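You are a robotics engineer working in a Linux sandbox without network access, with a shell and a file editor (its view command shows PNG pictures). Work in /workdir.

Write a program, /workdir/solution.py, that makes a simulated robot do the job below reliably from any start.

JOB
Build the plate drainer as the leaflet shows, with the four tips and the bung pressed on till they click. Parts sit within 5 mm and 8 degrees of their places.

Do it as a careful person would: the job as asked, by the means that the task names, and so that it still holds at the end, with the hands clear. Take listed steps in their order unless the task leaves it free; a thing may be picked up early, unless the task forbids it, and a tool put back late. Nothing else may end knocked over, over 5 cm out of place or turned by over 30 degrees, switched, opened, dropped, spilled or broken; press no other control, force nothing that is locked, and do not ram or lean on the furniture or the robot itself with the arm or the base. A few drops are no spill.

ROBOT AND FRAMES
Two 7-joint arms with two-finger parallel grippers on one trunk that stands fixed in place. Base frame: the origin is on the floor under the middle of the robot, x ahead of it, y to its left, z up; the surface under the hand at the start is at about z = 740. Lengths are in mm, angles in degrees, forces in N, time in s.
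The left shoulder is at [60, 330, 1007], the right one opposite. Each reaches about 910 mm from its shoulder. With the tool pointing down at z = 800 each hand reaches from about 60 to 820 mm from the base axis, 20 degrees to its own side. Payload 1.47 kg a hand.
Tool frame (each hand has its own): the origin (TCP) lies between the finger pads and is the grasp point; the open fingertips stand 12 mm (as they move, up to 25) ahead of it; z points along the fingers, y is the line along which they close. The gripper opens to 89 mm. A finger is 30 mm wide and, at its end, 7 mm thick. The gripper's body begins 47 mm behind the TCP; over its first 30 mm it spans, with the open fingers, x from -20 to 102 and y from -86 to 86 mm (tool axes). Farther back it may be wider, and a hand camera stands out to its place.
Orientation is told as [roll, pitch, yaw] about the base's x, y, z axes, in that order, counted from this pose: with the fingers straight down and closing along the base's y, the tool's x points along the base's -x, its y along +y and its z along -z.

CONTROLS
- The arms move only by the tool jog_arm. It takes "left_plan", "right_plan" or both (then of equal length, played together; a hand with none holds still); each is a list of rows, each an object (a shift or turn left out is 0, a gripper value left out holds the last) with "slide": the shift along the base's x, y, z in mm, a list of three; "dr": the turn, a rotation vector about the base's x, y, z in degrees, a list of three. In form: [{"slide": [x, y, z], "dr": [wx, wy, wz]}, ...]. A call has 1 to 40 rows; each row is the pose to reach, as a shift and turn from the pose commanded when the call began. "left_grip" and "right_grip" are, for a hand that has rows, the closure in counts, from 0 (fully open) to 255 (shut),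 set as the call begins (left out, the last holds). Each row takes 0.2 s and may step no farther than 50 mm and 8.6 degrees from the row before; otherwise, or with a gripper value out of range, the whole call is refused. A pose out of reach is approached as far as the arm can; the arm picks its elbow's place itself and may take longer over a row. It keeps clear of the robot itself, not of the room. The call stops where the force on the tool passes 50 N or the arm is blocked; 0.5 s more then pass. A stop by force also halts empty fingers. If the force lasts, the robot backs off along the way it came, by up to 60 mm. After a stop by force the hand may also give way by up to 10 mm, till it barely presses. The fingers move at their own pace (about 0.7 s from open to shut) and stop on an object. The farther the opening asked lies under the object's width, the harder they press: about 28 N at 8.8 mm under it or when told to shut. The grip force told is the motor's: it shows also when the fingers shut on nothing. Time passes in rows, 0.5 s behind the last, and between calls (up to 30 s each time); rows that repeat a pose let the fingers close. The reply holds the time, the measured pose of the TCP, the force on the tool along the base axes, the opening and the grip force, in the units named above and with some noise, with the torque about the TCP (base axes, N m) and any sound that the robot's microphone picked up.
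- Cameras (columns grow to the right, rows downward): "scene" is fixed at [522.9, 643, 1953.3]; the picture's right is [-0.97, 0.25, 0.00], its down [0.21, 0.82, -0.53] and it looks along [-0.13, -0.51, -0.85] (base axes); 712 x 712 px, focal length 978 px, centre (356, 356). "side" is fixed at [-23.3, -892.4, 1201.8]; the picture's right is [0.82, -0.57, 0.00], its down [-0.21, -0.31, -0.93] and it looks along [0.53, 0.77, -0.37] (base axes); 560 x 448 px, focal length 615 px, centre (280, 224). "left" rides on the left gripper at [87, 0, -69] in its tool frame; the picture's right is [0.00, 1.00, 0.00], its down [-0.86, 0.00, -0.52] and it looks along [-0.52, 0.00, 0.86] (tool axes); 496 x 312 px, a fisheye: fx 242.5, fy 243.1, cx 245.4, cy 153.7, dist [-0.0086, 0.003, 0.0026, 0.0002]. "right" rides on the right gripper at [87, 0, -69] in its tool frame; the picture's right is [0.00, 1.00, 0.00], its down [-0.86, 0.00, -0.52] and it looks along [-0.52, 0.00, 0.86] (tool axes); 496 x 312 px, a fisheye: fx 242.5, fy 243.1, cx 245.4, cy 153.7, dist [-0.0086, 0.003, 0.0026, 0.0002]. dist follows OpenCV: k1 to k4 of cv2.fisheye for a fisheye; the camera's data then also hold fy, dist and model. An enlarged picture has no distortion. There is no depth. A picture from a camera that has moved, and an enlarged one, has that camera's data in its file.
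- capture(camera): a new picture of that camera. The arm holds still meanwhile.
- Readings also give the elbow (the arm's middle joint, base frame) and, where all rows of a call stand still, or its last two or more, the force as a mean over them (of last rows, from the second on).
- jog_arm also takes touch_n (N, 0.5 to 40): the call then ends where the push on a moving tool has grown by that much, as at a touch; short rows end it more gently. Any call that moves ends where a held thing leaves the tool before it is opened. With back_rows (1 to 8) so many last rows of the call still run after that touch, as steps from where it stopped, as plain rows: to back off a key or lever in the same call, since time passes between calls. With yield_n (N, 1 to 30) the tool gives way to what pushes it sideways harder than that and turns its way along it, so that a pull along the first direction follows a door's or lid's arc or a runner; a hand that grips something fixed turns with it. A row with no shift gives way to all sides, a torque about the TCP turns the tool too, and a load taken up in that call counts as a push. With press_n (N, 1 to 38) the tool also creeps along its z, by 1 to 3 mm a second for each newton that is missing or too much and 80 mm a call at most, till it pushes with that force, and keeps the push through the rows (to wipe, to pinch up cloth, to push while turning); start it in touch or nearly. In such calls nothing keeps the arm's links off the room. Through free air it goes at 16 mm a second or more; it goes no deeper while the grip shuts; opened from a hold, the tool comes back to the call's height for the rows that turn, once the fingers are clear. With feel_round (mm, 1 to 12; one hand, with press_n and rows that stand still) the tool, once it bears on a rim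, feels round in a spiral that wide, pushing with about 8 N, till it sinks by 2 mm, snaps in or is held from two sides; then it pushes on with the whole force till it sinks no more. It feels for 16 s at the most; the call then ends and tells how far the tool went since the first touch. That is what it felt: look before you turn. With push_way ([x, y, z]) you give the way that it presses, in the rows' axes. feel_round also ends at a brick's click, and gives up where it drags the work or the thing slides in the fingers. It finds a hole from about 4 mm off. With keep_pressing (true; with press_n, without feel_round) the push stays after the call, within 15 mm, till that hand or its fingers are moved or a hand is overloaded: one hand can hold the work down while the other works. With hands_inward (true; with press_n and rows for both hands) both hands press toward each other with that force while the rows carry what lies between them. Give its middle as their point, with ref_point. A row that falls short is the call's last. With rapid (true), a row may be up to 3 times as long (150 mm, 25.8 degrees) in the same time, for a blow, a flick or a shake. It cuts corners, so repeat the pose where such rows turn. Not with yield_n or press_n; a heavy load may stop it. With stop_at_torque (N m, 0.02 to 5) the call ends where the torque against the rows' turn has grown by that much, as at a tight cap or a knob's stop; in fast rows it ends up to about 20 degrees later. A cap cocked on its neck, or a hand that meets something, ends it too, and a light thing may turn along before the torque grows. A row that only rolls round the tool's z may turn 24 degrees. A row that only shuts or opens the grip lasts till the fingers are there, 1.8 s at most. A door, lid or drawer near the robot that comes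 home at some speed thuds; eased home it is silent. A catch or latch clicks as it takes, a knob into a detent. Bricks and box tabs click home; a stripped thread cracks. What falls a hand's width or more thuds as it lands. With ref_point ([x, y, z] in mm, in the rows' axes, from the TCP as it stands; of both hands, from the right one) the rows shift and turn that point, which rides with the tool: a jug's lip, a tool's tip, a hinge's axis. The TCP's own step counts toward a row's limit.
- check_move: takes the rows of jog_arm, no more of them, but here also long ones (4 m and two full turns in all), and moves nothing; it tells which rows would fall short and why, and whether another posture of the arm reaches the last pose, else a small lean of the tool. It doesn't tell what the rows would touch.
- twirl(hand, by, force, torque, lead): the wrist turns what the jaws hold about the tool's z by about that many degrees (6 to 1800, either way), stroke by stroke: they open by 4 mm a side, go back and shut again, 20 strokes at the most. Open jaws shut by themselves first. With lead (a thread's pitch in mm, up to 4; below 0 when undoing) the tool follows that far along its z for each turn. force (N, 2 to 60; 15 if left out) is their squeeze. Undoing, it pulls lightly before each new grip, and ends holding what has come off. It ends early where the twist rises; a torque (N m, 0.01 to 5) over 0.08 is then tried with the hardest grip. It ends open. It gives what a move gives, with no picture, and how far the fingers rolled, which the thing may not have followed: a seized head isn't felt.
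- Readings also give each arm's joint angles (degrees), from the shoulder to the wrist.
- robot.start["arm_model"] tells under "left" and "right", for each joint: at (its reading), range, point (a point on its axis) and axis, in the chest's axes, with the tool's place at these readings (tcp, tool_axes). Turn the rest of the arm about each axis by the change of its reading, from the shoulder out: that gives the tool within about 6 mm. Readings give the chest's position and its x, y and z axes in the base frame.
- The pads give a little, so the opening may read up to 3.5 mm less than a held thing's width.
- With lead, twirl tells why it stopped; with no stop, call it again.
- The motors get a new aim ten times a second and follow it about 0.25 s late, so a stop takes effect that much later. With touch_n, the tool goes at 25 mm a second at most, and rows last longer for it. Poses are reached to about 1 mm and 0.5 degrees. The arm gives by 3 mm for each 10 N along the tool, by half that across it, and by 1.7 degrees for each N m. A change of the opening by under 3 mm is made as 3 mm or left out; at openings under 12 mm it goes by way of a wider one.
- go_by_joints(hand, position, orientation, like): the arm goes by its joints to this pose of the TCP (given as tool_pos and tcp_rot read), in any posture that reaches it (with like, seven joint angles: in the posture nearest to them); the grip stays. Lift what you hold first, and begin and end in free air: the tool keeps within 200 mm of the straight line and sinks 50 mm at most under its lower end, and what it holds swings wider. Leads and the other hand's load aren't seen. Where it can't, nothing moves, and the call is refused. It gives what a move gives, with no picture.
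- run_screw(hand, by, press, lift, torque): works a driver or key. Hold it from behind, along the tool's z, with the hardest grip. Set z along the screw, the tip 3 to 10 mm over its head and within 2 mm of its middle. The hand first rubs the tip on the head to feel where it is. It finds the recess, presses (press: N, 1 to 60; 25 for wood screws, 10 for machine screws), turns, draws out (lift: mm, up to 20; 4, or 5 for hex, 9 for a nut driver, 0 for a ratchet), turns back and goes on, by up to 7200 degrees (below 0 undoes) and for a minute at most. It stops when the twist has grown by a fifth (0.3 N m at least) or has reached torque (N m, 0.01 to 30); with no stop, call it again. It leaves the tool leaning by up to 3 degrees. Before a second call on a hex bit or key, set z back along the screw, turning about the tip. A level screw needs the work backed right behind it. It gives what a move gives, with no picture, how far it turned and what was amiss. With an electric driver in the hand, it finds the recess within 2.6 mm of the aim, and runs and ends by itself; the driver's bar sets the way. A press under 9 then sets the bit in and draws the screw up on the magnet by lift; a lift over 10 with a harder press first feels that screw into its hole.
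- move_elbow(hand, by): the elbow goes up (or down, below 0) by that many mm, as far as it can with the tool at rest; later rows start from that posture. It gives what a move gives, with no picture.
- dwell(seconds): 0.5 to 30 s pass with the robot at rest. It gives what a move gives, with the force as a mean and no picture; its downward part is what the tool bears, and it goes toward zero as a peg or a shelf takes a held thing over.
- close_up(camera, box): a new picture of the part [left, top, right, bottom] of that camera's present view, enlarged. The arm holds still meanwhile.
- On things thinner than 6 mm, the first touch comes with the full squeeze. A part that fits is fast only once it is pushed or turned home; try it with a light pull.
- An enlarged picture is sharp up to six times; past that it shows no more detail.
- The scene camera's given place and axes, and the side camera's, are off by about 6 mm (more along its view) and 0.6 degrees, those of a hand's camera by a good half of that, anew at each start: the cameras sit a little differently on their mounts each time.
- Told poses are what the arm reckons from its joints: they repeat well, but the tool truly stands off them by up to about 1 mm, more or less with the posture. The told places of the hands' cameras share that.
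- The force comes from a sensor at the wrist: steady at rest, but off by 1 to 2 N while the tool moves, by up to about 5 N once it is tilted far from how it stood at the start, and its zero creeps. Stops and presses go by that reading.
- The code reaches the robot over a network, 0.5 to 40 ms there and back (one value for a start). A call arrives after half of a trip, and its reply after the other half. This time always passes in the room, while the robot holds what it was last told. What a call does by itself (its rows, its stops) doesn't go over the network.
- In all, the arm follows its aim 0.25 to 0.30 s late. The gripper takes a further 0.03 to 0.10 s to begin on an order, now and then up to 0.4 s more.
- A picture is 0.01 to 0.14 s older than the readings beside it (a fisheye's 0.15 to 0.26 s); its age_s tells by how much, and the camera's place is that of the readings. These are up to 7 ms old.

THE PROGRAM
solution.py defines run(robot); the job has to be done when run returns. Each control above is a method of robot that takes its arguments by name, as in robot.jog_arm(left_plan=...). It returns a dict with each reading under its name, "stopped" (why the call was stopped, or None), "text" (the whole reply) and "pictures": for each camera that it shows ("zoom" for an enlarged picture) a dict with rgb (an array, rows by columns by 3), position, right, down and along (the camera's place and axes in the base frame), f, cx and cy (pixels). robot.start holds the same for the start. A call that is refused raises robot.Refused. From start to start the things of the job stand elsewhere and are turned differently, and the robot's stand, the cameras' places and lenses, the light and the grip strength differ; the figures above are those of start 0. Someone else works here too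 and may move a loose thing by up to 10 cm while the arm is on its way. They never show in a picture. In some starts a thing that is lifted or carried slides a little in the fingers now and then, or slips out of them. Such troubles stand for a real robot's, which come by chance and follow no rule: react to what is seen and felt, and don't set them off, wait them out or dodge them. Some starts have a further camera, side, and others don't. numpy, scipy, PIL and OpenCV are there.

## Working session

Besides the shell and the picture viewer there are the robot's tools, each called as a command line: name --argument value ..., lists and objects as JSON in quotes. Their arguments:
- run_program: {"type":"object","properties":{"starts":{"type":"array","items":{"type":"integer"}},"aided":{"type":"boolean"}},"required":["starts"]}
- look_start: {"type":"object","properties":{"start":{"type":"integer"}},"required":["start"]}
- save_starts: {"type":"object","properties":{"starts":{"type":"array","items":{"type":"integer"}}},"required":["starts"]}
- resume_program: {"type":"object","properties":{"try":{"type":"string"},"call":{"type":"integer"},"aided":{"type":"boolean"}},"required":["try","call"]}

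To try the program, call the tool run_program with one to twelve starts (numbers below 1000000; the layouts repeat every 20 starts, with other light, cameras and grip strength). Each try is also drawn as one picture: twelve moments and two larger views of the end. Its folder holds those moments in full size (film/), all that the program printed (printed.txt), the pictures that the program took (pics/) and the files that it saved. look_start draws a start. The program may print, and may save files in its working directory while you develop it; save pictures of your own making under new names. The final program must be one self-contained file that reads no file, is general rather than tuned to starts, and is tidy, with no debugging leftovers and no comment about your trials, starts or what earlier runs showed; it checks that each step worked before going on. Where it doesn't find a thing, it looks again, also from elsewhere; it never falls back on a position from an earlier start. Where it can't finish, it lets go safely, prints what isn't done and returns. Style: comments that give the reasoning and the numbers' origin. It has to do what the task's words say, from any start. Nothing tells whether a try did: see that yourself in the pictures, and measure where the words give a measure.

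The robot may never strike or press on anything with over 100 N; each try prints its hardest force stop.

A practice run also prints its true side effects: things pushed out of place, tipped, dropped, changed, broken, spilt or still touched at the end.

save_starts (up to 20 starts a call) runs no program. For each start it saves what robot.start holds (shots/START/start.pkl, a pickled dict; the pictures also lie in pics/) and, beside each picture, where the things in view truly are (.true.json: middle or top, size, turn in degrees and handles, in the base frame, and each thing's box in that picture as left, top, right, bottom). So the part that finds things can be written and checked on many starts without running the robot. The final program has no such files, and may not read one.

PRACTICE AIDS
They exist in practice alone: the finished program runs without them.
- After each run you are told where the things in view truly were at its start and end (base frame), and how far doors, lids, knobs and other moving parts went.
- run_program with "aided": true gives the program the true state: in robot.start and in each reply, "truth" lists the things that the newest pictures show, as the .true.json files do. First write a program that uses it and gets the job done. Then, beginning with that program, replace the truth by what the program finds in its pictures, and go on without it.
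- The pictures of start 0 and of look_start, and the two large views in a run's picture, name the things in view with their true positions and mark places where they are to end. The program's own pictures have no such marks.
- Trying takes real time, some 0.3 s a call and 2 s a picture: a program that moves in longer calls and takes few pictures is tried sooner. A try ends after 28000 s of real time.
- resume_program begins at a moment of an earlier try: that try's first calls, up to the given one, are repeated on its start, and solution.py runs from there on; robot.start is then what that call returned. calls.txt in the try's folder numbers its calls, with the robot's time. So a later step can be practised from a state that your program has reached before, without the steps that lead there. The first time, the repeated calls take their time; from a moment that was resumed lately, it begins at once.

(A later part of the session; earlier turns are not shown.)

```bash
cd /workdir; cat src/p6_job.py
```

```text
# ---------------------------------------------------------------- getting about and finding things

# Survey places (x, y to the hand's own side, lean): the first two see the whole table, the rest see behind things.
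SURVEY = [(540, 330, 31), (390, 380, 10)]
SECOND_SURVEY = [(380, 170, 10), (600, 170, 20), (580, 490, 20)]


class Scout:
    """Moves the hands about the table and keeps the scene true to it."""

    def __init__(self, robot):
        state = dict(robot.start)
        self.hands = [Hand(robot, name, state) for name in ('left', 'right')]
        self.scene, self.base = Scene(), None
        self.planner = Planner(self.scene, self.hands)

    def above(self, hand, T):
        return cruising(T, np.vstack([bulk_of(hand, self.scene.held_by(hand)), (-16, 0, 26), (16, 0, 26)]))

    def rise(self, hand):
        T = self.above(hand, hand.aim)
        if T[2, 3] > hand.aim[2, 3] + 3:
            hand.travel(T, step=30)

    def park(self, hand):
        T = tool_pose((330, 500 * hand.side, 1030), 30 * hand.side)
        if norm(hand.pose[:3, 3] - T[:3, 3]) > 20:
            self.fly(hand, T)

    def take_turn(self, hand):
        for other in self.hands:
            if other is not hand:
                self.park(other)

    def fly(self, hand, goal, opening=None):
        """Up, then over everything to `goal`; by a way nearer to the robot where the leaflet is too close."""
        self.rise(hand)
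        start, bulk = hand.aim, np.vstack([hand_bulk(89)[::7], bulk_of(hand, self.scene.held_by(hand))])

        def room(way):
            points = apply(np.array(hand.rows(way, 45)), bulk).reshape(-1, 3)
            return min([gap_to(t.kind.shape, apply(inv(t.pose), points)) for t in self.scene.things if t.kind is LEAFLET] + [14])

        ways = [[goal]]
        for back in (0, 50, 100):
            x = min(start[0, 3], goal[0, 3]) - back
            ways.append([flat(x - T[0, 3], 0, 0) @ T for T in (start, goal)] + [goal])
        hand.travel(*(ways[0] if room(ways[0]) == 14 else max(ways, key=room)), opening=opening)

    def survey(self, places):
        views = []
        for hand in self.hands:
            self.take_turn(hand)
            for x, y, lean in places:
                self.fly(hand, tool_pose((x, y * hand.side, 1030), 0, lean), opening=None if self.scene.held_by(hand) else 89)
                views.append(hand.look())
        return views

    def circle(self, target, count, points=None):
        """Pictures of a place from several sides, by the free hand that gets round it best."""
        tours = {hand: [self.planner.viewpoint(hand, target, 45 + 360 * k / count) for k in range(count)]
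                 for hand in self.hands if self.scene.held_by(hand) is None}
        hand, views = min(tours, key=lambda hand: sum(cost for cost, _ in tours[hand]) + 2 * (abs(hand.pose[1, 3]) > 480)), []
        stops = sorted([T for _, T in tours[hand] if T is not None], key=hand.roll)
        self.take_turn(hand)
        for T in stops[::-1 if hand.roll(hand.aim) > 0 else 1]:
            try:
                self.fly(hand, T, opening=89)
            except Trouble:
                continue  # the other sides will do
            views.append(hand.look(points))
        return views

    def find(self, kind, count, views, ignore=()):
        """Poses of up to `count` things of a kind. If the views do not show them all, more are added to them."""
        others = self.scene.others(*[t for t in self.scene.things if t in ignore or t.parent in ignore])
        for places in (SECOND_SURVEY, None):
            found = [fit.pose for merit, fit in search(kind.look, views, count, others)
                     if merit > kind.look.merit - (0 if places else 0.15)]
            if len(found) == count or not places:
                return found
            views += self.survey(places)

    def find_base(self, hand):
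        """From above the table's middle, else from nearer and farther and to either side."""
        for x, y in ((470, 60), (400, -120), (580, 0), (470, 250)):
            self.fly(hand, hand.within_reach(tool_pose((x, y * hand.side, 1030), 0, 15)))
            view = hand.look()
            for _, fit in search(BASE.look, [view], 1, []):
                fit = Fit(BASE.shape, fit.pose, [view], (4, 4, 4, 0.6, 0.6, 1))
                if fit.support > 0.6:
                    return flat(*fit.pose[:2, 3], TABLE, yaw_of(fit.pose)), view
        raise Trouble('the base was not found')

    def calibrate(self, hand):
        """Look at the base from three sides and at the fingers against its plain floor."""
        self.take_turn(hand)
        told = hand.mount
        for _ in range(4):
            hand.mount = told
            base, overview = self.find_base(hand)
            sides = [tool_pose(base[:3, 3] + (0, 0, 165), yaw_of(base) + turn) for turn in (0, 180, 90, 270)]
            lengthways = min(sides[:2], key=lambda T: abs(hand.roll(T))) @ pose((30, 0, 0))
            sights = []
            for T in sorted(sorted(sides, key=lambda T: abs(hand.roll(T)))[:3], key=hand.roll) + [lengthways]:
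                self.fly(hand, hand.within_reach(T), opening=89)
                sights.append([hand.look()])
            if Fit(BASE.shape, base, sights[-1], (4, 4, 4, 0.6, 0.6, 1)).support < 0.6:
                continue
            hand.travel(raised(hand.aim, -65))
            sights[-1], fingers = [hand.look()], []
            for opening in (89, 37):
                hand.grip(opening)
                edges = gripper_shape(hand.opening).edges[:, :3]
                parts = [edges] if opening < 50 else [edges[edges[:, 1] > 0], edges[edges[:, 1] < 0]]
                fingers.append([hand.look(apply(hand.pose, part)) for part in parts])
            base, _ = calibrate(hand, base, sights, [])
            base, agreed = calibrate(hand, base, sights, fingers)
            if agreed:
                floor = overview.project(apply(base, [(x, y, FLOOR) for x in range(-110, 50, 20) for y in range(-60, 30, 20)]))
                floor = floor[overview.inside(floor)].astype(int)
                hand.grey = np.median(overview.rgb[floor[:, 1], floor[:, 0]], axis=0) + 4
                return base, overview
        raise Trouble(f'the {hand.name} camera could not be calibrated on the base')

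    def take_stock(self):
        views = [View(hand, hand.lens) for hand in self.hands] + self.survey(SURVEY)
        for hand in self.hands[::-1]:
            base, overview = self.calibrate(hand)
            views.append(overview)
        self.base, things = Thing(BASE, base), self.scene.things
        things.append(self.base)
        for kind, count in ((LEAFLET, 1), (RAIL, 2), (HOLDER, 1)):
            things += [Thing(kind, T) for T in self.find(kind, count, views)]
        for kind, part, slots in STANDS:
            for T in self.find(kind, 1, views):
                stand = Thing(kind, T)
                things += [stand] + [Thing(part, flat(x, y, STAND_FLOOR), stand) for x, y in slots]
        for kind, count in ((BUNG, 1), (TIP, 4)):
            things += [Thing(kind, T) for T in self.find(kind, count, views)]
        self.scene.map_table(views)
        self.scene.steps = leaflet_steps(self.base)
        for seats in self.scene.steps:  # fill each row from its far end, so that no part has to pass those that are in
            parts = self.scene.loose(seats[0].kind)
            if parts and seats[0].kind in (HOOP, PRONG, RAIL):
                source = apply(inv(base), parts[0].middle)
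                seats.sort(key=lambda seat: -norm(seat.locals[0][:2, 3] - source[:2]))

    def measure(self, thing, views, play, least, start=None):
        """Fit a thing where it should be, turning about its foot. True, and its pose is updated, if it is there."""
        T = thing.pose if start is None else start
        near = [(shape, where) for shape, where in self.scene.others(thing) if norm(where[:3, 3] - T[:3, 3]) < 330]
        axes = None if thing.fallen else T
        fit = Fit(thing.kind.shape, T, views, np.array(play) * (1, 1, 1, 1, 1, thing.kind.turns == 2), axes, near)
        there = fit.seen > 12 and fit.support > least
        if there:
            thing.put(fit.pose, thing.parent)
        return there

    def measure_on_table(self, thing, views, least=0.5):
        level = flat(*thing.pose[:2, 3], TABLE, yaw_of(thing.pose))
        return self.measure(thing, views, (2, 2, 0.6, 0.15, 0.15, 1), least, level)

    def find_again(self, thing):
        """The base or a stand is not where it was: search the table anew."""
        found = self.find(thing.kind, 1, self.survey(SURVEY), [thing])
        if not found:
            raise Trouble(f'the {thing.kind.name} was not found again')
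        thing.put(found[0], None)

    def locate(self, part):
        """Find a part that fell or was moved, however it lies: near where it was, then ever farther from there."""
        kind, known, others = part.kind, self.scene.known(), self.scene.others()
        places = sorted(itertools.product((300, 500, 700), range(-400, 401, 200)), key=lambda at: norm(at - part.middle[:2]))
        for place in [part.middle[:2], *places]:
            views = self.circle(np.r_[place, TABLE + 20], 4)
            guesses = Volume(views, place, kind.colour, known).guesses(kind.shape, 6) if len(views) > 1 else []
            fits = [(score, fit_fallen(kind, T, views, others, 2.5)) for score, T in guesses]
            for score, fit in sorted(fits, key=lambda pair: -pair[0] - pair[1].support)[:2]:
                if score + fit.support > 0.7:
                    part.put(fit.pose, None)
                    fit = fit_fallen(kind, fit.pose, self.circle(part.middle, 3, part.points), others, 1.5)
                    if fit.support > 0.5:
                        return self.note(part, fit.pose)
        raise Trouble(f'the {kind.name} was not found again')

    def note(self, part, T):
        """Where a lost part was found: it may have dropped right into a seat, or stand as it did."""
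        part.lost = False
        for seat in itertools.chain(*self.scene.steps):
            if seat.kind is part.kind and seat.part is None and seat.holds(T) and (part.clicked or not part.kind.presses):
                return seat.take(part)
        part.fallen = tilt_of(T) > 5 or abs(T[2, 3] - TABLE) > 2.5
        if part.kind.turns == 24 and tilt_of(T) % 175 > 5:  # any roll is as good: let a pinch's axis be level
            T = frame(T[:3, 3], unit(np.cross(Z, T[:3, 2])), T[:3, 2])
        part.put(T, None)


# ---------------------------------------------------------------- the job

# Offsets for new tries at a hole; the narrowest, a divider's slot, leaves 0.8 mm a side.
NUDGES = [(0, 0), (0, 0), (0, 0.8), (0, -0.8), (1, 0), (-1, 0), (1, 1), (-1, -1), (1, -1), (-1, 1)]


class Job(Scout):
    # ---- picking up and setting down

    def sight(self, hand, part):
        """Measure a part that is to be picked; it or its stand may have been moved."""
        stand = part.parent
        if stand is not None and not self.measure_on_table(stand, [hand.look()], 0.35):
            self.find_again(stand)
            raise Trouble(f'the {stand.kind.name} had been moved')
        views = [hand.look(part.points)]
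        if part.fallen:
            there = self.measure(part, views, (0.6, 0.6, 0.6, 0.6, 0.6, 0.6), 0.3)
        elif stand is None:
            there = self.measure_on_table(part, views, 0.4)
        else:
            there = self.measure(part, views, (0.6, 0.6, 0.3, 0.8, 0.8, 0.7), 0.4)
        if not there:
            part.lost = True
            raise Trouble(f'the {part.kind.name} is not where it was')

    def grab(self, hand, part, grasp):
        """Shut the fingers on a part. They draw it into their middle plane; along them it stays where it was seen."""
        x, _, z, _, pitch, _ = twist(inv(hand.pose) @ part.pose @ grasp.tool)
        hand.grip(0)
        if not max(grasp.width - 3.5, 1.5) < hand.opening < grasp.width + 2.5:
            hand.grip(grasp.opening)
            raise Trouble(f'the fingers did not shut on the {part.kind.name}')
        part.local, part.parent, part.grasp = pose((x, 0, z), (0, pitch, 0)) @ inv(grasp.tool), hand, grasp

    def check_hold(self, part):
        if part.parent.opening < part.grasp.width / 2:
            raise Trouble(f'the {part.kind.name} slipped out')

    def pick(self, plan):
        hand, part, grasp = plan.hand, plan.part, plan.grasp
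        self.take_turn(hand)
        self.planner.failed.append((hand, part.pose @ grasp.tool))
        tips = apply(grasp.tool, (0, 0, fingertip(grasp.opening)))
        clear = ((part.kind.shape.edges[:, :3] - tips) @ grasp.back).max() + 10  # the fingers are off the part from here

        def tool(back):
            return part.pose @ grasp.backed(back)

        start = max(self.above(hand, tool(clear)), tool(clear), key=lambda T: T[2, 3])
        if not hand.can_reach([self.above(hand, hand.aim), start, tool(0)] + ([plan.via @ grasp.tool] if plan.taker else [])):
            raise Trouble(f'the {hand.name} arm cannot take the {part.kind.name} in that way')
        self.fly(hand, start, opening=grasp.opening)
        self.sight(hand, part)
        if hand.pose[2, 3] > tool(clear)[2, 3] + 44:
            hand.travel(raised(tool(clear), 20), step=30)
            self.sight(hand, part)
        hand.travel(tool(clear), step=12)
        deeper = 1.5 * part.fallen  # what lies flat is pinched with the fingertips on the table
        touched = hand.move(tool(3), tool(-deeper), step=5, touch_n=3 if part.fallen else 4)
        try:
            if touched and norm(hand.pose[:3, 3] - tool(0)[:3, 3]) > 4:
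                raise Trouble(f'the fingers met something on their way to the {part.kind.name}')
            if touched:  # the fingertips swing forward as they shut
                hand.play([hand.aim @ pose((0, 0, min(fingertip(grasp.opening) - fingertip(grasp.width), 0) - 0.2))] * 2)
            self.grab(hand, part, grasp)
        except Trouble:
            hand.move(tool(clear), step=10)
            part.lost = part.parent is None
            raise
        self.planner.failed.pop()

    def carry(self, part, goal):
        hand = part.parent
        hand.travel(goal, rows=low_way(self.scene, hand, part, goal))
        self.check_hold(part)

    def hand_over(self, plan):
        giver, taker, part = plan.hand, plan.taker, plan.part
        self.carry(part, plan.via @ plan.grasp.tool)
        self.fly(taker, part.pose @ plan.second.tool @ pose((0, 0, -130)), opening=plan.second.opening)
        clear = ((part.kind.shape.edges[:, :3] - plan.second.tool[:3, 3]) @ -plan.second.tool[:3, 2]).max() + 35
        for play in (2.0, 0.8):
            taker.travel(part.pose @ plan.second.tool @ pose((0, 0, -clear - 10 * play)), step=20)
            views = [hand.look(part.points) for hand in self.hands]
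            hands = [(hand_shape(round(hand.opening)), hand.pose) for hand in self.hands]
            fit = Fit(part.kind.shape, part.pose, views, play * np.array([1, 0.5, 1, 1.5, 2, 1.5]), giver.pose @ pose((0, 0, 20)), hands)
            self.check_hold(part)
            if fit.support < 0.3:
                raise Trouble(f'the {part.kind.name} is not in the fingers as it was')
            part.put(fit.pose, giver)
        T = part.pose @ plan.second.tool
        taker.travel(T @ pose((0, 0, -clear)), step=10)
        if taker.move(T, step=5, touch_n=4) and norm(taker.pose[:3, 3] - T[:3, 3]) > 3:
            taker.move(T @ pose((0, 0, -130)), step=20)
            raise Trouble(f'the {taker.name} hand could not get round the {part.kind.name}')
        self.grab(taker, part, plan.second)
        giver.grip(plan.grasp.opening)
        giver.travel(giver.aim @ pose((0, 0, -45)), giver.aim @ pose((0, 0, -120)), step=20)
        self.park(giver)

    def let_go(self, part, back):
        hand, grasp = part.parent, part.grasp
        hand.grip(grasp.opening)
        away = part.pose[:3, :3] @ grasp.back
        part.put(part.pose, None)
        part.grasp, part.lost = None, True
        hand.travel(pose(back * away) @ hand.aim, step=10)
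        self.rise(hand)

    def set_down(self, part, where=None):
        hand = part.parent
        self.take_turn(hand)
        if where is None:
            held = replace(part.grasp, tool=inv(part.local))
            cost, where = self.planner.resting_place(hand, part, held, self.planner.free_spots(part))
            if cost == np.inf:
                raise Trouble(f'there is no room to set the {part.kind.name} down')
        T = where @ inv(part.local)
        self.carry(part, raised(T, 12))
        hand.move(raised(T, -4), step=3, touch_n=3)
        part.grasp = replace(part.grasp, back=where[2, :3])
        self.let_go(part, 30)

    # ---- putting in

    def measure_held(self, hand, part, views):
        """Between the pads a part can shift along the tool's x and z and swing about its y: a little, or more if it slid."""
        along = 0.05 if part.kind is HOOP else 1
        firm, slid = (Fit(part.kind.shape, part.pose, views, play, hand.pose @ pose((0, 0, 15)), self.scene.others(part))
                      for play in ((along, 0.5, along, 0.8, 0.8 * along, 0.1), (4, 0.5, 4, 0.8, 4, 0.1)))
        fit = slid if slid.support > firm.support + 0.1 else firm
        if fit.support < 0.35:
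            raise Trouble(f'the {part.kind.name} is not in the fingers as it was')
        part.put(fit.pose, hand)

    def measure_seat(self, hand, part, seat):
        wide = hand.look()
        if not self.measure_on_table(self.base, [wide]):
            self.find_again(self.base)
            raise Trouble('the base had been moved')
        mouth = apply(raised(seat.pose, seat.depth - 8), part.kind.shape.edges[:, :3] * (1.3, 1.3, 0))
        close = [hand.look(np.vstack([part.points, mouth]))]
        if close[0].focal[0] < 800 and part.kind is not HOOP:
            eye = wide.camera[:3, 3]
            close.append(hand.look(mouth[[norm(mouth - eye, axis=1).argmin()]]))
        for host in seat.hosts:
            if host is self.base:
                self.measure_on_table(host, [wide, *close])
            elif not self.measure(host, close, self.play_of(host), 0.35):
                raise Trouble(f'the {host.kind.name} is not in its place')
        self.measure_held(hand, part, close)
        if part.kind is HOOP:
            self.measure_leg(hand, part, seat)

    def measure_leg(self, hand, hoop, seat):
        """Hold the leg nearest to the camera half in front of its hole and see how much it covers."""
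        eye = (hand.pose @ hand.mount)[:3, 3]
        side = np.sign(apply(inv(hoop.pose), eye)[0])
        rail, local = min(zip(seat.hosts, seat.locals), key=lambda pair: norm(pair[0].pose[:3, 3] - eye))
        for beyond in (0, 4, -4, 8, -8):
            hole, eye = apply(rail.pose, (local[0, 3], 0, 21.3)), (hand.pose @ hand.mount)[:3, 3]
            edge = apply(hoop.pose, (side * (44.4 + beyond), 0, 0))
            goal = hole + (eye - edge) * 10 / (eye - edge)[2]
            hand.travel(flat(*goal - edge) @ hand.pose, step=8)
            view = hand.look([hole])
            self.measure(rail, [view], (0.4, 0.4, 0.1, 0.05, 0.05, 0.05), 0.35)
            shift = shift_over_hole(view, HOOP.shape, hoop.pose, apply(rail.pose, (local[0, 3], 0, 21.3)))
            if shift is not None:
                return hoop.put(flat(*0.95 * shift) @ hoop.pose, hand)

    @staticmethod
    def play_of(part):
        """Seated parts have half a millimetre of play; slender ones may lean in it by up to 3 degrees."""
        lean = 1.5 if part.kind in (PRONG, HOOP, TIP) else 0.3
        return 0.6, 0.6, 0.4, lean, lean, 0.6

    def lower(self, hand, T, depth, force):
        """From `depth` + 3 above `T` down to a touch; slowly where the part enters and where it lands."""
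        heights = np.r_[np.arange(depth + 1.5, depth - 5, -1.5), np.arange(depth - 8, 4, -5), np.arange(3, -4.5, -1.5)]
        heights = np.minimum.accumulate(heights)
        touched = hand.play([raised(T, h) for h in heights[heights < hand.aim[2, 3] - T[2, 3]]], touch_n=force)
        return touched, hand.pose[2, 3] - T[2, 3]

    def press(self, hand, part):
        for force in part.kind.presses:
            hand.play([hand.aim] * 8, press_n=force, push_way=[0, 0, -1])
            part.clicked = 'snap' in hand.state['text'] or 'click' in hand.state['text']
            if part.clicked:
                break
        for _ in range(6):  # the arm is a spring of 0.3 mm/N that stays wound up after a press
            if hand.force[2] > 2.5:
                hand.play([raised(hand.aim, 0.3 * hand.force[2])] * 3)

    def insert(self, part, seat):
        hand = part.parent
        turn = self.planner.best_turn(hand, part, seat.pose, replace(part.grasp, tool=inv(part.local)))[1]
        if turn is None:
            raise Trouble(f'the {part.kind.name} cannot be brought to its place as it is held')

        def tool(height, nudge=(0, 0)):
            return raised(seat.pose, height) @ flat(*nudge, 0) @ turn @ inv(part.local)

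        part.fallen = False
        self.take_turn(hand)
        self.carry(part, tool(seat.depth + 16))
        for nudge in NUDGES:
            self.measure_seat(hand, part, seat)
            hand.travel(tool(seat.depth + 8, nudge), step=8)
            hand.travel(tool(seat.depth + 3, nudge), step=5)
            touched, left = self.lower(hand, tool(0, nudge), seat.depth, 3)
            self.check_hold(part)
            if part.kind.presses:
                self.press(hand, part)
            else:
                for _ in range(2):
                    if touched and left > 3:
                        touched, left = self.lower(hand, tool(0, nudge), seat.depth, 6)
                        self.check_hold(part)
            if part.clicked or (not part.kind.presses and left < min(seat.depth / 2, 9)):
                break
            hand.travel(tool(seat.depth + 16), step=15)
            self.check_hold(part)
        else:
            raise Trouble(f'the {part.kind.name} does not go in')
        self.let_go(part, 30)
        if part.clicked or left < 3:  # else it stays lost till a look from all sides has settled it
            seat.take(part)
            part.lost = False
            if not self.measure(part, [hand.look(part.points)], self.play_of(part), 0.3):
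                self.doubt(seat)
            elif part.kind is HOOP:
                seat.take(part)  # it leans at the least touch

    def doubt(self, seat):
        seat.part.put(seat.part.pose, None)
        seat.part.lost, seat.part = True, None

    # ---- step by step

    def advance(self, seat):
        """Do the next thing that brings a part nearer to this seat."""
        lost = next((thing for thing in self.scene.things if thing.lost), None)
        held = next((thing for thing in self.scene.things if thing.grasp), None)
        if lost:
            return self.locate(lost)
        if held is None:
            plan = self.planner.plan(seat)
            self.pick(plan)
            if plan.taker:
                self.hand_over(plan)
            elif plan.via is not None:
                return self.set_down(plan.part, plan.via)
            held = plan.part
        self.insert(held, seat)

    def recover(self, set_down):
        """After trouble, a part may have slipped out. One that is still held is set down if asked."""
        for part in [thing for thing in self.scene.things if thing.grasp]:
            if part.parent.opening < part.grasp.width / 2:
                part.put(part.pose, None)
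                part.grasp, part.lost = None, True
            elif set_down or part.fallen:
                self.set_down(part)

    def build(self):
        troubles = 0
        while seat := next((seat for seat in itertools.chain(*self.scene.steps) if seat.part is None), None):
            try:
                if troubles:
                    self.recover(troubles > 1)
                self.advance(seat)
                troubles *= seat.part is None
            except Trouble as trouble:
                troubles += 1
                print(f'Trying again: {str(trouble)[:90]}.')
                if troubles > 4:
                    raise


def run(robot):
    job = Job(robot)
    try:
        job.take_stock()
        job.build()
        print('The plate drainer is built.')
    except Trouble as trouble:
        print(f'Not finished: {trouble}.')
    for hand in job.hands:
        job.park(hand)
```

```bash
cd /workdir; cat src/dbg0.py src/dbg1.py src/e_drop.py mk.sh dev/off.py dev/sf.py dev/sum.sh dev/ed.py
```

```text
# ================= development only
import pickle, time
VIEWS = []
def LOG(*a):
    with open('log.txt', 'a') as f: print(*a, file=f)
_look, _play = Hand.look, Hand.play
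def look(self, points=None):
    v = _look(self, points); v.n = len(VIEWS)
    VIEWS.append(dict(hand=self.name, tool=v.tool, opening=self.opening, mount=self.mount, t=self.state['t'], tag=TAG[0],
                      pic=dict(f=v.focal[0], fy=v.focal[1], cx=v.centre[0] + .5, cy=v.centre[1] + .5, dist=v.dist)))
    cv2.imwrite('v%03d.png' % v.n, v.rgb[:, :, ::-1]); pickle.dump(VIEWS, open('views.pkl', 'wb'))
    LOG('   look v%03d' % v.n, self.name, TAG[0])
    return v
def play(self, rows, opening=None, **o):
    r = _play(self, rows, opening, **o); s = self.state; h = self.name
    extra = [l[:90] for l in s['text'].split('\n') if l and not l.startswith(('left_', 'right_', 'chest', 't:', 'left joints', 'right joints'))]
    miss = inv(rows[-1]) @ self.pose
    LOG('   %s t%.1f n%d' % (h[0], s['t'], len(rows)), s[h + '_tool_pos'], 'hd%.0f ln%.0f' % (yaw_of(self.pose @ DOWN), tilt_of(self.pose @ DOWN)), 'miss', np.round(twist(miss), 1).tolist(),
        'F', s[h + '_ft_force'], 'op', s[h + '_opening'], 'st%.0f el%.0f j7 %.0f' % (self.stretch(self.pose), s[h + '_elbow'][2], s[h + '_joint angles'][6]), o or '', extra or '')
    return r
TAG = ['']
Hand.look, Hand.play = look, play
import traceback
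_fit = Fit.__init__
QUIET = [0]
def fit_init(self, shape, T, views, play, axes=None, others=()):
    _fit(self, shape, T, views, play, axes, others)
    if not QUIET[0]:
        name = next((k.name for k in ALLK if k.shape is shape), 'other')
        LOG('     fit', name, [getattr(v, 'n', -1) for v in views], 'sup %.2f n %d' % (self.support, self.seen), np.round(self.change, 1).tolist())
        FITS.append(dict(name=name, T=T, views=[getattr(v, 'n', -1) for v in views], play=play, axes=self.axes, out=self.pose, support=self.support,
                         others=[(next((k.name for k in ALLK if k.shape is s), None), w) for s, w in others]))
        pickle.dump(FITS, open('fits.pkl', 'wb'))
FITS = []
Fit.__init__ = fit_init
ALLK = [LEAFLET, BASE, RAIL, HOOP, BUNG, PRONG, TIP, HOLDER, DIVIDER] + [s[0] for s in STANDS]
_search = search
def search(look, views, count, others, *a, **k):
    QUIET[0] += 1; r = _search(look, views, count, others, *a, **k); QUIET[0] -= 1
    LOG('  search', look.colour, look.height, [('%.2f/%.2f' % (m, f.support), np.round(twist(f.pose)).astype(int).tolist()) for m, f in r])
    return r
def _wrap(name, C=None):
    C = C or Job; f = getattr(C, name)
    def g(self, *a, **k):
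        kind = next((x.kind.name for x in a if hasattr(x, 'kind')), '') or next((x.part.kind.name for x in a if isinstance(x, Plan)), '')
        TAG[0] = name + ' ' + kind
        LOG('==', name, kind, 't=%.0f' % self.hands[0].state['t'])
        t0 = time.process_time()
        if name in ('locate', 'plan'): snap(name)
        try: r = f(self, *a, **k)
        except Trouble as t: LOG('!! TROUBLE in', name, t); raise
        if isinstance(r, Plan): LOG('   plan', r.hand.name, 'cost %.1f' % r.cost, 'lean %.0f' % tilt_of(r.grasp.tool @ DOWN), 'at', np.round(r.part.pose[:3, 3]).tolist(), 'w', r.grasp.width, 'world lean %.0f' % tilt_of(r.part.pose @ r.grasp.tool @ DOWN), 'HANDOVER' if r.taker else 'SETDOWN' if r.via is not None else '', '%.1fs' % (time.process_time() - t0))
        return r
    setattr(C, name, g)
for _n in ('calibrate', 'survey', 'pick', 'insert', 'find_again', 'locate', 'hand_over', 'set_down'): _wrap(_n)
_wrap('plan', Planner)
JOB, SNAPS = [], []
_init = Job.__init__
def init(self, robot): _init(self, robot); JOB.append(self)
Job.__init__ = init
def snap(name):
    j = JOB[0]; sc = j.scene; seats = list(itertools.chain(*sc.steps))
    SNAPS.append(dict(what=name, view=len(VIEWS), grey={h.name: h.grey for h in j.hands}, hands=[h.pose for h in j.hands], clutter=np.packbits(sc.clutter), safe=np.packbits(sc.safe),
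        things=[dict(kind=t.kind.name, pose=t.pose, lost=t.lost, fallen=t.fallen, stand=t.parent is not None, seat=next((k for k, s in enumerate(seats) if s.part is t), None)) for t in sc.things]))
    pickle.dump(SNAPS, open('snaps.pkl', 'wb')); LOG('   snap', len(SNAPS) - 1)
_guesses = Volume.guesses
def guesses(self, shape, count):
    r = _guesses(self, shape, count); LOG('   guesses', [('%.2f' % s, np.round(apply(T, shape.middle)).astype(int).tolist()) for s, T in r]); return r
Volume.guesses = guesses
_ff = fit_fallen
def fit_fallen(kind, T, views, others, shift):
    QUIET[0] += 1; r = _ff(kind, T, views, others, shift); QUIET[0] -= 1
    LOG('     fallen', kind.name, [v.n for v in views], 'sup %.2f n %d' % (r.support, r.seen), np.round(apply(r.pose, kind.shape.middle), 1).tolist(), 'tilt %.0f' % tilt_of(r.pose))
    FITS.append(dict(name=kind.name, views=[v.n for v in views], out=r.pose, support=r.support)); pickle.dump(FITS, open('fits.pkl', 'wb'))
    return r
_note = Job.note
def note(self, part, T):
    _note(self, part, T); LOG('   FOUND', part.kind.name, np.round(part.middle).tolist(), 'tilt %.0f' % tilt_of(T), 'seated' if part.parent else 'fallen' if part.fallen else 'standing')
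Job.note = note
_soh = shift_over_hole
def shift_over_hole(*a):
    r = _soh(*a); LOG('   LEG', r); return r
_lower = Job.lower
def lower(self, hand, T, depth, *a):
    r = _lower(self, hand, T, depth, *a); LOG('   LOWER touched', bool(r[0]), 'left %.1f of %.1f' % (r[1], depth)); return r
Job.lower = lower
_run = run
def run(robot):
    try: _run(robot)
    except Exception: LOG(traceback.format_exc()); print(traceback.format_exc()[-700:])
# deliberate drops for development
import random as _r
DROP = dict(p=0.5, kinds=None, armed=None, rng=None, done=set())
_carry = Job.carry
def carry(self, part, goal):
    hand = part.parent
    rng = DROP['rng'] = DROP['rng'] or _r.Random(int(self.base.pose[0, 3] * 1000))
    if id(part) in DROP['done'] or rng.random() > DROP['p'] or (DROP['kinds'] and part.kind.name not in DROP['kinds']): return _carry(self, part, goal)
    DROP['done'].add(id(part))
    rows = low_way(self.scene, hand, part, goal); k = rng.randrange(3, len(rows) + 1)
    hand.follow(rows[:k]); hand.play((rows[k:] + [goal] * 2)[:2], opening=part.grasp.width + 9)
    if hand.aim[2, 3] < CRUISE + 20: hand.play([raised(hand.aim, 25)] * 2)
    hand.move(raised(hand.aim, 30)); hand.grip(0); LOG('   DROPPED at row %d of %d' % (k, len(rows)), np.round(part.middle).tolist())
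    raise Trouble('test drop')
Job.carry = carry
#!/bin/sh
cd /workdir/src
cat p1_geom.py p1b_kit.py p2_view.py p2b_search.py p2c_hunt.py p3_hand.py p4_scene.py p5_plan.py p6_job.py > ../final.py
cat ../final.py dbg0.py dbg1.py "$@" > ../solution.py
cd ..; python3 -c "import solution"
"""Offline harness: loads the program's sources and the saved views of a run."""
import pickle, glob, time, json, sys, os
def build(*names):
    return ''.join(open('/workdir/src/%s.py' % n).read() for n in names)
exec(compile(build('p1_geom', 'p1b_kit', 'p2_view', 'p2b_search', 'p2c_hunt', 'p3_hand', 'p4_scene', 'p5_plan', 'p6_job'), 'lib', 'exec'))
np.set_printoptions(suppress=True, precision=2, linewidth=170)
class FH: pass
def load(d):
    L = pickle.load(open(d + '/views.pkl', 'rb')); H = {}; V = []
    for n, e in enumerate(L):
        h = H.get(e['hand'])
        if h is None:
            h = H[e['hand']] = FH(); h.name = e['hand']; h.mount = e['mount']; h.grey = np.array([128., 128, 128]); h.told = e['mount']
        h.pose, h.opening = e['tool'], e['opening']
        v = View(h, dict(e['pic'], rgb=cv2.imread(d + '/v%03d.png' % n)[:, :, ::-1].copy())); v.tag = e['tag']; v.n = n; v.e = e; V.append(v)
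    return H, V
def truth(st):
    T = {}
    for f in glob.glob('/workdir/shots/%d/pics/*.true.json' % (st % 20)):
        for t in json.load(open(f))['things']: T[t['name'], tuple(t['centre'])] = t
    return list(T.values())
def draw(v, items, sc=1.5):
    im = cv2.resize(v.rgb[:, :, ::-1], None, fx=sc, fy=sc, interpolation=cv2.INTER_CUBIC)
    for k, (s, T) in enumerate(items):
        for q in Outline(v, s, T, T, []).pixels:
            cv2.circle(im, tuple((((q + .5) * sc - .5) * 16).astype(int)), 12, [(0, 0, 255), (0, 255, 0), (255, 0, 255), (0, 255, 255)][k % 4], -1, cv2.LINE_AA, 4)
    return im
def sheet(ims, cols, name='/workdir/tmp/a.png'):
    h = max(i.shape[0] for i in ims); w = max(i.shape[1] for i in ims)
    M = np.zeros((-(-len(ims) // cols) * h, cols * w, 3), np.uint8)
    for k, i in enumerate(ims): M[k // cols * h:k // cols * h + i.shape[0], k % cols * w:k % cols * w + i.shape[1]] = i
    cv2.imwrite(name, M)
RUNS = sorted(glob.glob('/workdir/runs/00[78]_start*'), key=lambda d: int(d.split('start')[1]))

KINDS = {k.name: k for k in [LEAFLET, BASE, RAIL, HOOP, BUNG, PRONG, TIP, HOLDER, DIVIDER] + [s[0] for s in STANDS]}
class Rb:
    class Refused(Exception): pass
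def job_at(d, n):
    """A Job as it stood at snapshot n of a run."""
    S = pickle.load(open(d + '/snaps.pkl', 'rb'))[n]; r = Rb(); r.start = pickle.load(open('/workdir/shots/0/start.pkl', 'rb')); j = Job(r); sc = j.scene
    for k in ('clutter', 'safe'): setattr(sc, k, np.unpackbits(S[k])[:GRID[..., 0].size].reshape(GRID.shape[:2]))
    for e in S['things']:
        t = Thing(KINDS[e['kind']], e['pose']); t.lost, t.fallen = e['lost'], e['fallen']; sc.things.append(t)
    j.base = sc.things[0]; sc.steps = leaflet_steps(j.base); seats = list(itertools.chain(*sc.steps))
    for e, t in zip(S['things'], sc.things):
        if e['seat'] is not None: seats[e['seat']].part = t
    return j, S
"""sf.py run view... : draws the fits that used these views"""
import sys; sys.path.insert(0,'/workdir/dev')
from off import *
def show(d, ns, sc=1.5, cols=3, out='/workdir/tmp/a.png', plain=False):
    d = glob.glob('/workdir/runs/'+d)[0]
    L = pickle.load(open(d + '/views.pkl', 'rb')); F = pickle.load(open(d + '/fits.pkl', 'rb'))
    K = {k.name: k for k in [LEAFLET, BASE, RAIL, HOOP, BUNG, PRONG, TIP, HOLDER, DIVIDER] + [s[0] for s in STANDS]}
    ims = []
    for n in ns:
        e = L[n]; h = FH(); h.pose, h.opening, h.mount = e['tool'], e['opening'], e['mount']
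        v = View(h, dict(e['pic'], rgb=cv2.imread(d + '/v%03d.png' % n)[:, :, ::-1].copy()))
        im = draw(v, [] if plain else [(K[f['name']].shape, f['out']) for f in F if n in f['views'] and f['name'] in K], sc)
        cv2.putText(im, '%d %s' % (n, e['tag']), (4, 14), 0, .5, (0, 255, 255), 1); ims.append(im)
    sheet(ims, cols, out)
if __name__ == '__main__':
    a = sys.argv[1:]; plain = '-p' in a; a = [x for x in a if x != '-p']
    show(a[0], [int(x) for x in a[3:]], float(a[1]), int(a[2]), plain=plain)
#!/bin/sh
for d in /workdir/runs/$1_start*; do echo "## $(basename $d)"; grep -E "LOWER|== insert|TROUBLE|heard|  plan " $d/log.txt | awk '/  plan /{p=substr($2,1,1) $6} /== insert/{printf " | %s/%s:",substr($3,1,3),p} /LOWER/{printf " %s",$5} /heard/{match($0,/heard: [a-z ]*/); printf " <%s>", substr($0,RSTART+7,RLENGTH-7)} /TROUBLE/{printf " !!%s!!",substr($0,15,70)}'; echo; done
def edit(p, *pairs):
    p='/workdir/src/'+p; s=open(p).read()
    for a,b in pairs:
        assert s.count(a)==1,(a,s.count(a)); s=s.replace(a,b)
    open(p,'w').write(s)
def between(p, start, end, new):
    p='/workdir/src/'+p; s=open(p).read(); i=s.index(start); j=s.index(end,i) if end else len(s)
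    open(p,'w').write(s[:i]+new+s[j:])
```

```bash
cd /workdir; grep -E "snap" runs/017_start1/log.txt | tail -5; python3 dev/sf.py 017_start1 1.0 3 36 37 38 40 41 42; grep -E "==|FOUND|guesses|fallen|plan|TROUBLE|DROPPED" runs/017_start4/log.txt | cut -c1-200 | tail -70
```

```text
   snap 3
   snap 4
   snap 5
   snap 6
   snap 7
     fallen rail [24, 25, 26, 27] sup 0.50 n 954 [406.0, 9.0, 784.1] tilt 122
     fallen rail [24, 25, 26, 27] sup 0.51 n 1062 [384.5, -42.6, 753.0] tilt 128
     fallen rail [28, 29, 30] sup 0.69 n 851 [399.8, 7.4, 767.6] tilt 17
   FOUND rail [400.0, 7.0, 768.0] tilt 17 fallen
== plan rail t=143
   plan left cost 1.1 lean 0 at [397.0, 6.0, 757.0] w 22 world lean 17  0.0s
== pick rail t=143
== insert rail t=152
== plan rail t=165
   plan right cost 3.3 lean 0 at [273.0, 135.0, 740.0] w 22 world lean 0  0.0s
== pick rail t=165
== insert rail t=179
   DROPPED at row 11 of 14 [383.0, 50.0, 845.0]
!! TROUBLE in insert test drop
== locate rail t=186
   guesses [('0.34', [391, 57, 759]), ('0.32', [393, 44, 753]), ('0.32', [385, 51, 770]), ('0.32', [390, 69, 756]), ('0.31', [394, 33, 753]), ('0.29', [393, 23, 756])]
     fallen rail [39, 40, 41, 42] sup 0.41 n 813 [390.7, 58.3, 757.3] tilt 64
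     fallen rail [39, 40, 41, 42] sup 0.59 n 955 [395.9, 41.1, 750.0] tilt 120
     fallen rail [39, 40, 41, 42] sup 0.85 n 1152 [382.0, 50.9, 766.2] tilt 175
     fallen rail [39, 40, 41, 42] sup 0.43 n 886 [390.2, 67.3, 757.3] tilt 114
     fallen rail [39, 40, 41, 42] sup 0.44 n 957 [392.8, 32.4, 755.6] tilt 62
     fallen rail [39, 40, 41, 42] sup 0.42 n 866 [391.1, 23.6, 758.7] tilt 65
     fallen rail [43, 44, 45] sup 0.80 n 863 [382.7, 50.7, 767.9] tilt 175
   FOUND rail [383.0, 51.0, 768.0] tilt 175 fallen
== plan rail t=213
   plan right cost 2.8 lean 180 at [382.0, 50.0, 778.0] w 22 world lean 5  0.0s
== pick rail t=213
== insert rail t=222
== plan hoop t=243
   plan left cost 3.4 lean 0 at [559.0, 280.0, 744.0] w 4.8 world lean 0  0.0s
== pick hoop t=243
== insert hoop t=256
== plan hoop t=273
   plan left cost 4.6 lean 0 at [525.0, 280.0, 744.0] w 4.8 world lean 0  0.0s
== pick hoop t=273
== insert hoop t=281
   DROPPED at row 14 of 26 [509.0, 107.0, 867.0]
!! TROUBLE in insert test drop
== locate hoop t=288
   guesses [('0.42', [497, 94, 764]), ('0.38', [666, -23, 786]), ('0.37', [611, -27, 781]), ('0.37', [710, 286, 820]), ('0.37', [621, 169, 805]), ('0.37', [653, -22, 783])]
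     fallen hoop [63, 64, 65, 66] sup 0.66 n 676 [496.6, 95.3, 766.0] tilt 77
     fallen hoop [63, 64, 65, 66] sup 0.42 n 534 [665.6, -22.9, 789.7] tilt 85
     fallen hoop [63, 64, 65, 66] sup 0.41 n 505 [611.5, -24.5, 777.5] tilt 87
     fallen hoop [63, 64, 65, 66] sup 0.46 n 206 [707.6, 289.6, 818.8] tilt 92
     fallen hoop [63, 64, 65, 66] sup 0.39 n 499 [618.8, 168.7, 807.4] tilt 106
     fallen hoop [63, 64, 65, 66] sup 0.35 n 562 [649.5, -24.1, 781.2] tilt 98
     fallen hoop [67, 68, 69] sup 0.73 n 499 [497.4, 95.3, 765.5] tilt 78
   FOUND hoop [497.0, 95.0, 766.0] tilt 78 fallen
== plan hoop t=312
   plan right cost 11.3 lean 77 at [541.0, 124.0, 754.0] w 6 world lean 4 HANDOVER 2.4s
== pick hoop t=312
== hand_over hoop t=330
!! TROUBLE in hand_over the hoop is not in the fingers as it was
== set_down hoop t=342
== locate hoop t=360
   guesses [('0.58', [292, -3, 742]), ('0.38', [297, 20, 743]), ('0.37', [294, 8, 743]), ('0.36', [300, 30, 743]), ('0.34', [257, 6, 782]), ('0.34', [190, 175, 781])]
     fallen hoop [74, 75, 76, 77] sup 0.73 n 710 [291.2, -3.1, 741.9] tilt 90
     fallen hoop [74, 75, 76, 77] sup 0.42 n 713 [297.6, 23.6, 742.9] tilt 88
     fallen hoop [74, 75, 76, 77] sup 0.36 n 711 [294.5, 9.5, 742.7] tilt 88
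     fallen hoop [74, 75, 76, 77] sup 0.42 n 715 [299.6, 31.9, 742.1] tilt 91
     fallen hoop [74, 75, 76, 77] sup 0.31 n 716 [256.8, 5.9, 781.0] tilt 92
     fallen hoop [74, 75, 76, 77] sup 0.29 n 554 [189.2, 174.6, 780.4] tilt 93
     fallen hoop [78, 79, 80] sup 0.68 n 534 [292.0, -2.9, 740.4] tilt 90
   FOUND hoop [292.0, -3.0, 740.0] tilt 90 fallen
== plan hoop t=385
!! TROUBLE in plan no hand can get at the hoop
== plan hoop t=385
!! TROUBLE in plan no hand can get at the hoop
== plan hoop t=385
!! TROUBLE in plan no hand can get at the hoop
```

View /workdir/tmp/a.png

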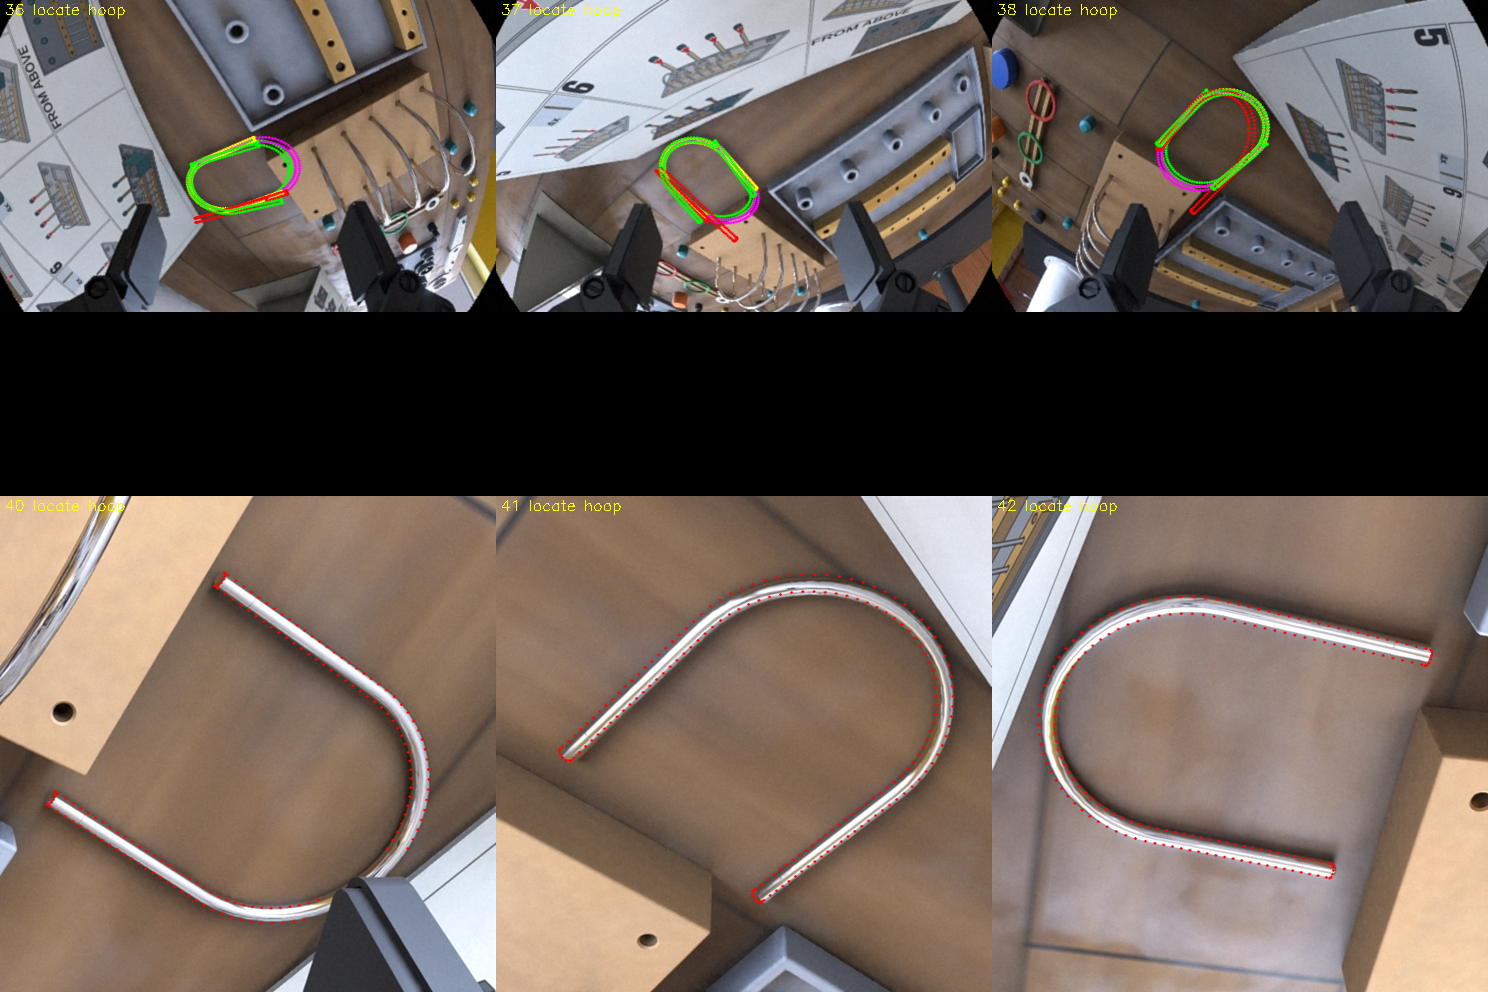

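```bash
cd /workdir; sed -n '/== pick hoop t=312/,/== locate hoop t=360/p' runs/017_start4/log.txt | cut -c1-250; python3 dev/sf.py 017_start4 1.0 3 67 69 70 71 72 73
```

```text
== pick hoop t=312
   l t319.1 n21 [342.3, 458.1, 1014.9] hd6 ln0 miss [-0.4, -0.1, -0.0, -0.1, 0.2, 0.1] F [-0.4, 0.1, 0.1] op 88.8 st345 el1210 j7 18  
   l t320.5 n4 [330.5, 500.0, 1029.8] hd30 ln0 miss [0.4, 0.3, 0.2, -0.1, 0.2, -0.2] F [-0.1, 0.0, -0.1] op 88.8 st363 el1218 j7 33  
   r t324.0 n15 [503.0, 47.5, 909.3] hd17 ln4 miss [0.1, -0.1, 0.4, -0.1, -0.3, 0.2] F [0.1, -0.7, 0.0] op 16.5 st522 el1242 j7 35  
   look v070 right pick hoop
     fit hoop [70] sup 0.74 n 162 [0.7, 0.1, -0.7, -0.1, 0.5, -0.1]
   r t325.5 n4 [502.5, 48.7, 829.6] hd17 ln4 miss [-0.0, -0.5, 0.5, -0.1, -0.4, -0.4] F [-0.1, -0.3, 0.1] op 16.5 st506 el1221 j7 37  
   look v071 right pick hoop
     fit hoop [71] sup 0.78 n 138 [-1.0, 0.4, -0.1, -0.1, 0.4, 0.2]
   r t326.7 n3 [503.3, 47.5, 810.3] hd16 ln4 miss [0.5, 0.2, -0.6, -0.1, 0.1, -0.1] F [-0.4, -0.1, -0.3] op 16.5 st502 el1215 j7 39  
   r t329.1 n9 [502.5, 49.8, 775.9] hd16 ln4 miss [0.3, -0.1, -0.1, -0.1, 0.1, -0.1] F [-0.3, -0.3, -0.1] op 16.5 st501 el1201 j7 40 {'touch_n': 3} 
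   r t330.2 n2 [502.6, 49.8, 775.9] hd16 ln4 miss [0.2, -0.0, -0.0, -0.0, 0.0, -0.1] F [-0.2, -0.4, 0.0] op 7.2 st501 el1201 j7 40  
== hand_over hoop t=330
   r t335.5 n21 [464.6, -120.2, 894.4] hd-81 ln38 miss [0.2, 0.7, -0.5, 0.1, 0.2, 0.2] F [0.1, 0.5, -0.9] op 7.2 st409 el1286 j7 72  
   r t337.2 n6 [468.9, -124.2, 952.6] hd-81 ln38 miss [-0.4, 0.2, 0.0, 0.2, 0.2, 0.3] F [0.1, 0.1, -1.1] op 7.2 st429 el1294 j7 75  
   l t340.5 n13 [457.5, -2.6, 1083.4] hd21 ln38 miss [-0.1, 0.2, 0.2, 0.1, -0.2, -0.1] F [-0.1, 0.1, 0.1] op 15.6 st395 el1297 j7 51  
   l t342.3 n6 [481.1, -53.5, 1012.9] hd21 ln38 miss [0.2, 0.2, -0.5, 0.1, -0.1, -0.1] F [-0.1, 0.0, 0.1] op 15.6 st402 el1301 j7 34  
   look v072 left hand_over hoop
   look v073 right hand_over hoop
     fit hoop [72, 73] sup 0.00 n 0 [0.0, 0.0, 0.0, 0.0, 0.0, 0.0]
!! TROUBLE in hand_over the hoop is not in the fingers as it was
== set_down hoop t=342
   l t345.7 n14 [330.3, 500.4, 1030.3] hd30 ln0 miss [0.5, -0.2, -0.3, -0.2, -0.0, 0.3] F [-0.3, -0.3, 0.2] op 15.6 st364 el1223 j7 31  
   r t351.0 n21 [395.4, -16.2, 896.6] hd32 ln8 miss [-0.1, 0.1, 0.2, -0.1, -0.1, -0.1] F [0.2, -0.2, -0.5] op 7.2 st442 el1285 j7 20  
   r t354.2 n13 [323.4, -29.0, 783.0] hd60 ln0 miss [-0.2, -1.0, 0.4, -0.1, 0.1, -0.2] F [0.5, -0.2, -0.7] op 7.2 st324 el1286 j7 3  
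   r t356.2 n7 [324.9, -29.7, 767.8] hd60 ln0 miss [-0.0, 0.7, -0.4, 0.1, 0.1, -0.1] F [-0.1, -0.8, 1.2] op 7.2 st324 el1280 j7 6 {'touch_n': 3} 
   r t357.4 n2 [325.0, -29.7, 767.5] hd60 ln0 miss [0.0, 0.4, 0.1, 0.1, 0.0, -0.1] F [-0.1, 0.0, -0.3] op 16.8 st324 el1280 j7 6  
   r t358.9 n5 [324.4, -30.2, 797.2] hd60 ln0 miss [-0.7, -0.1, 0.4, 0.0, 0.0, -0.0] F [0.0, -0.2, -0.4] op 16.8 st326 el1292 j7 -2  
   r t360.5 n5 [324.4, -29.3, 909.2] hd60 ln0 miss [0.4, -0.5, -0.2, -0.1, -0.1, 0.5] F [-0.1, -0.2, -0.8] op 16.8 st357 el1298 j7 -23  
== locate hoop t=360
```

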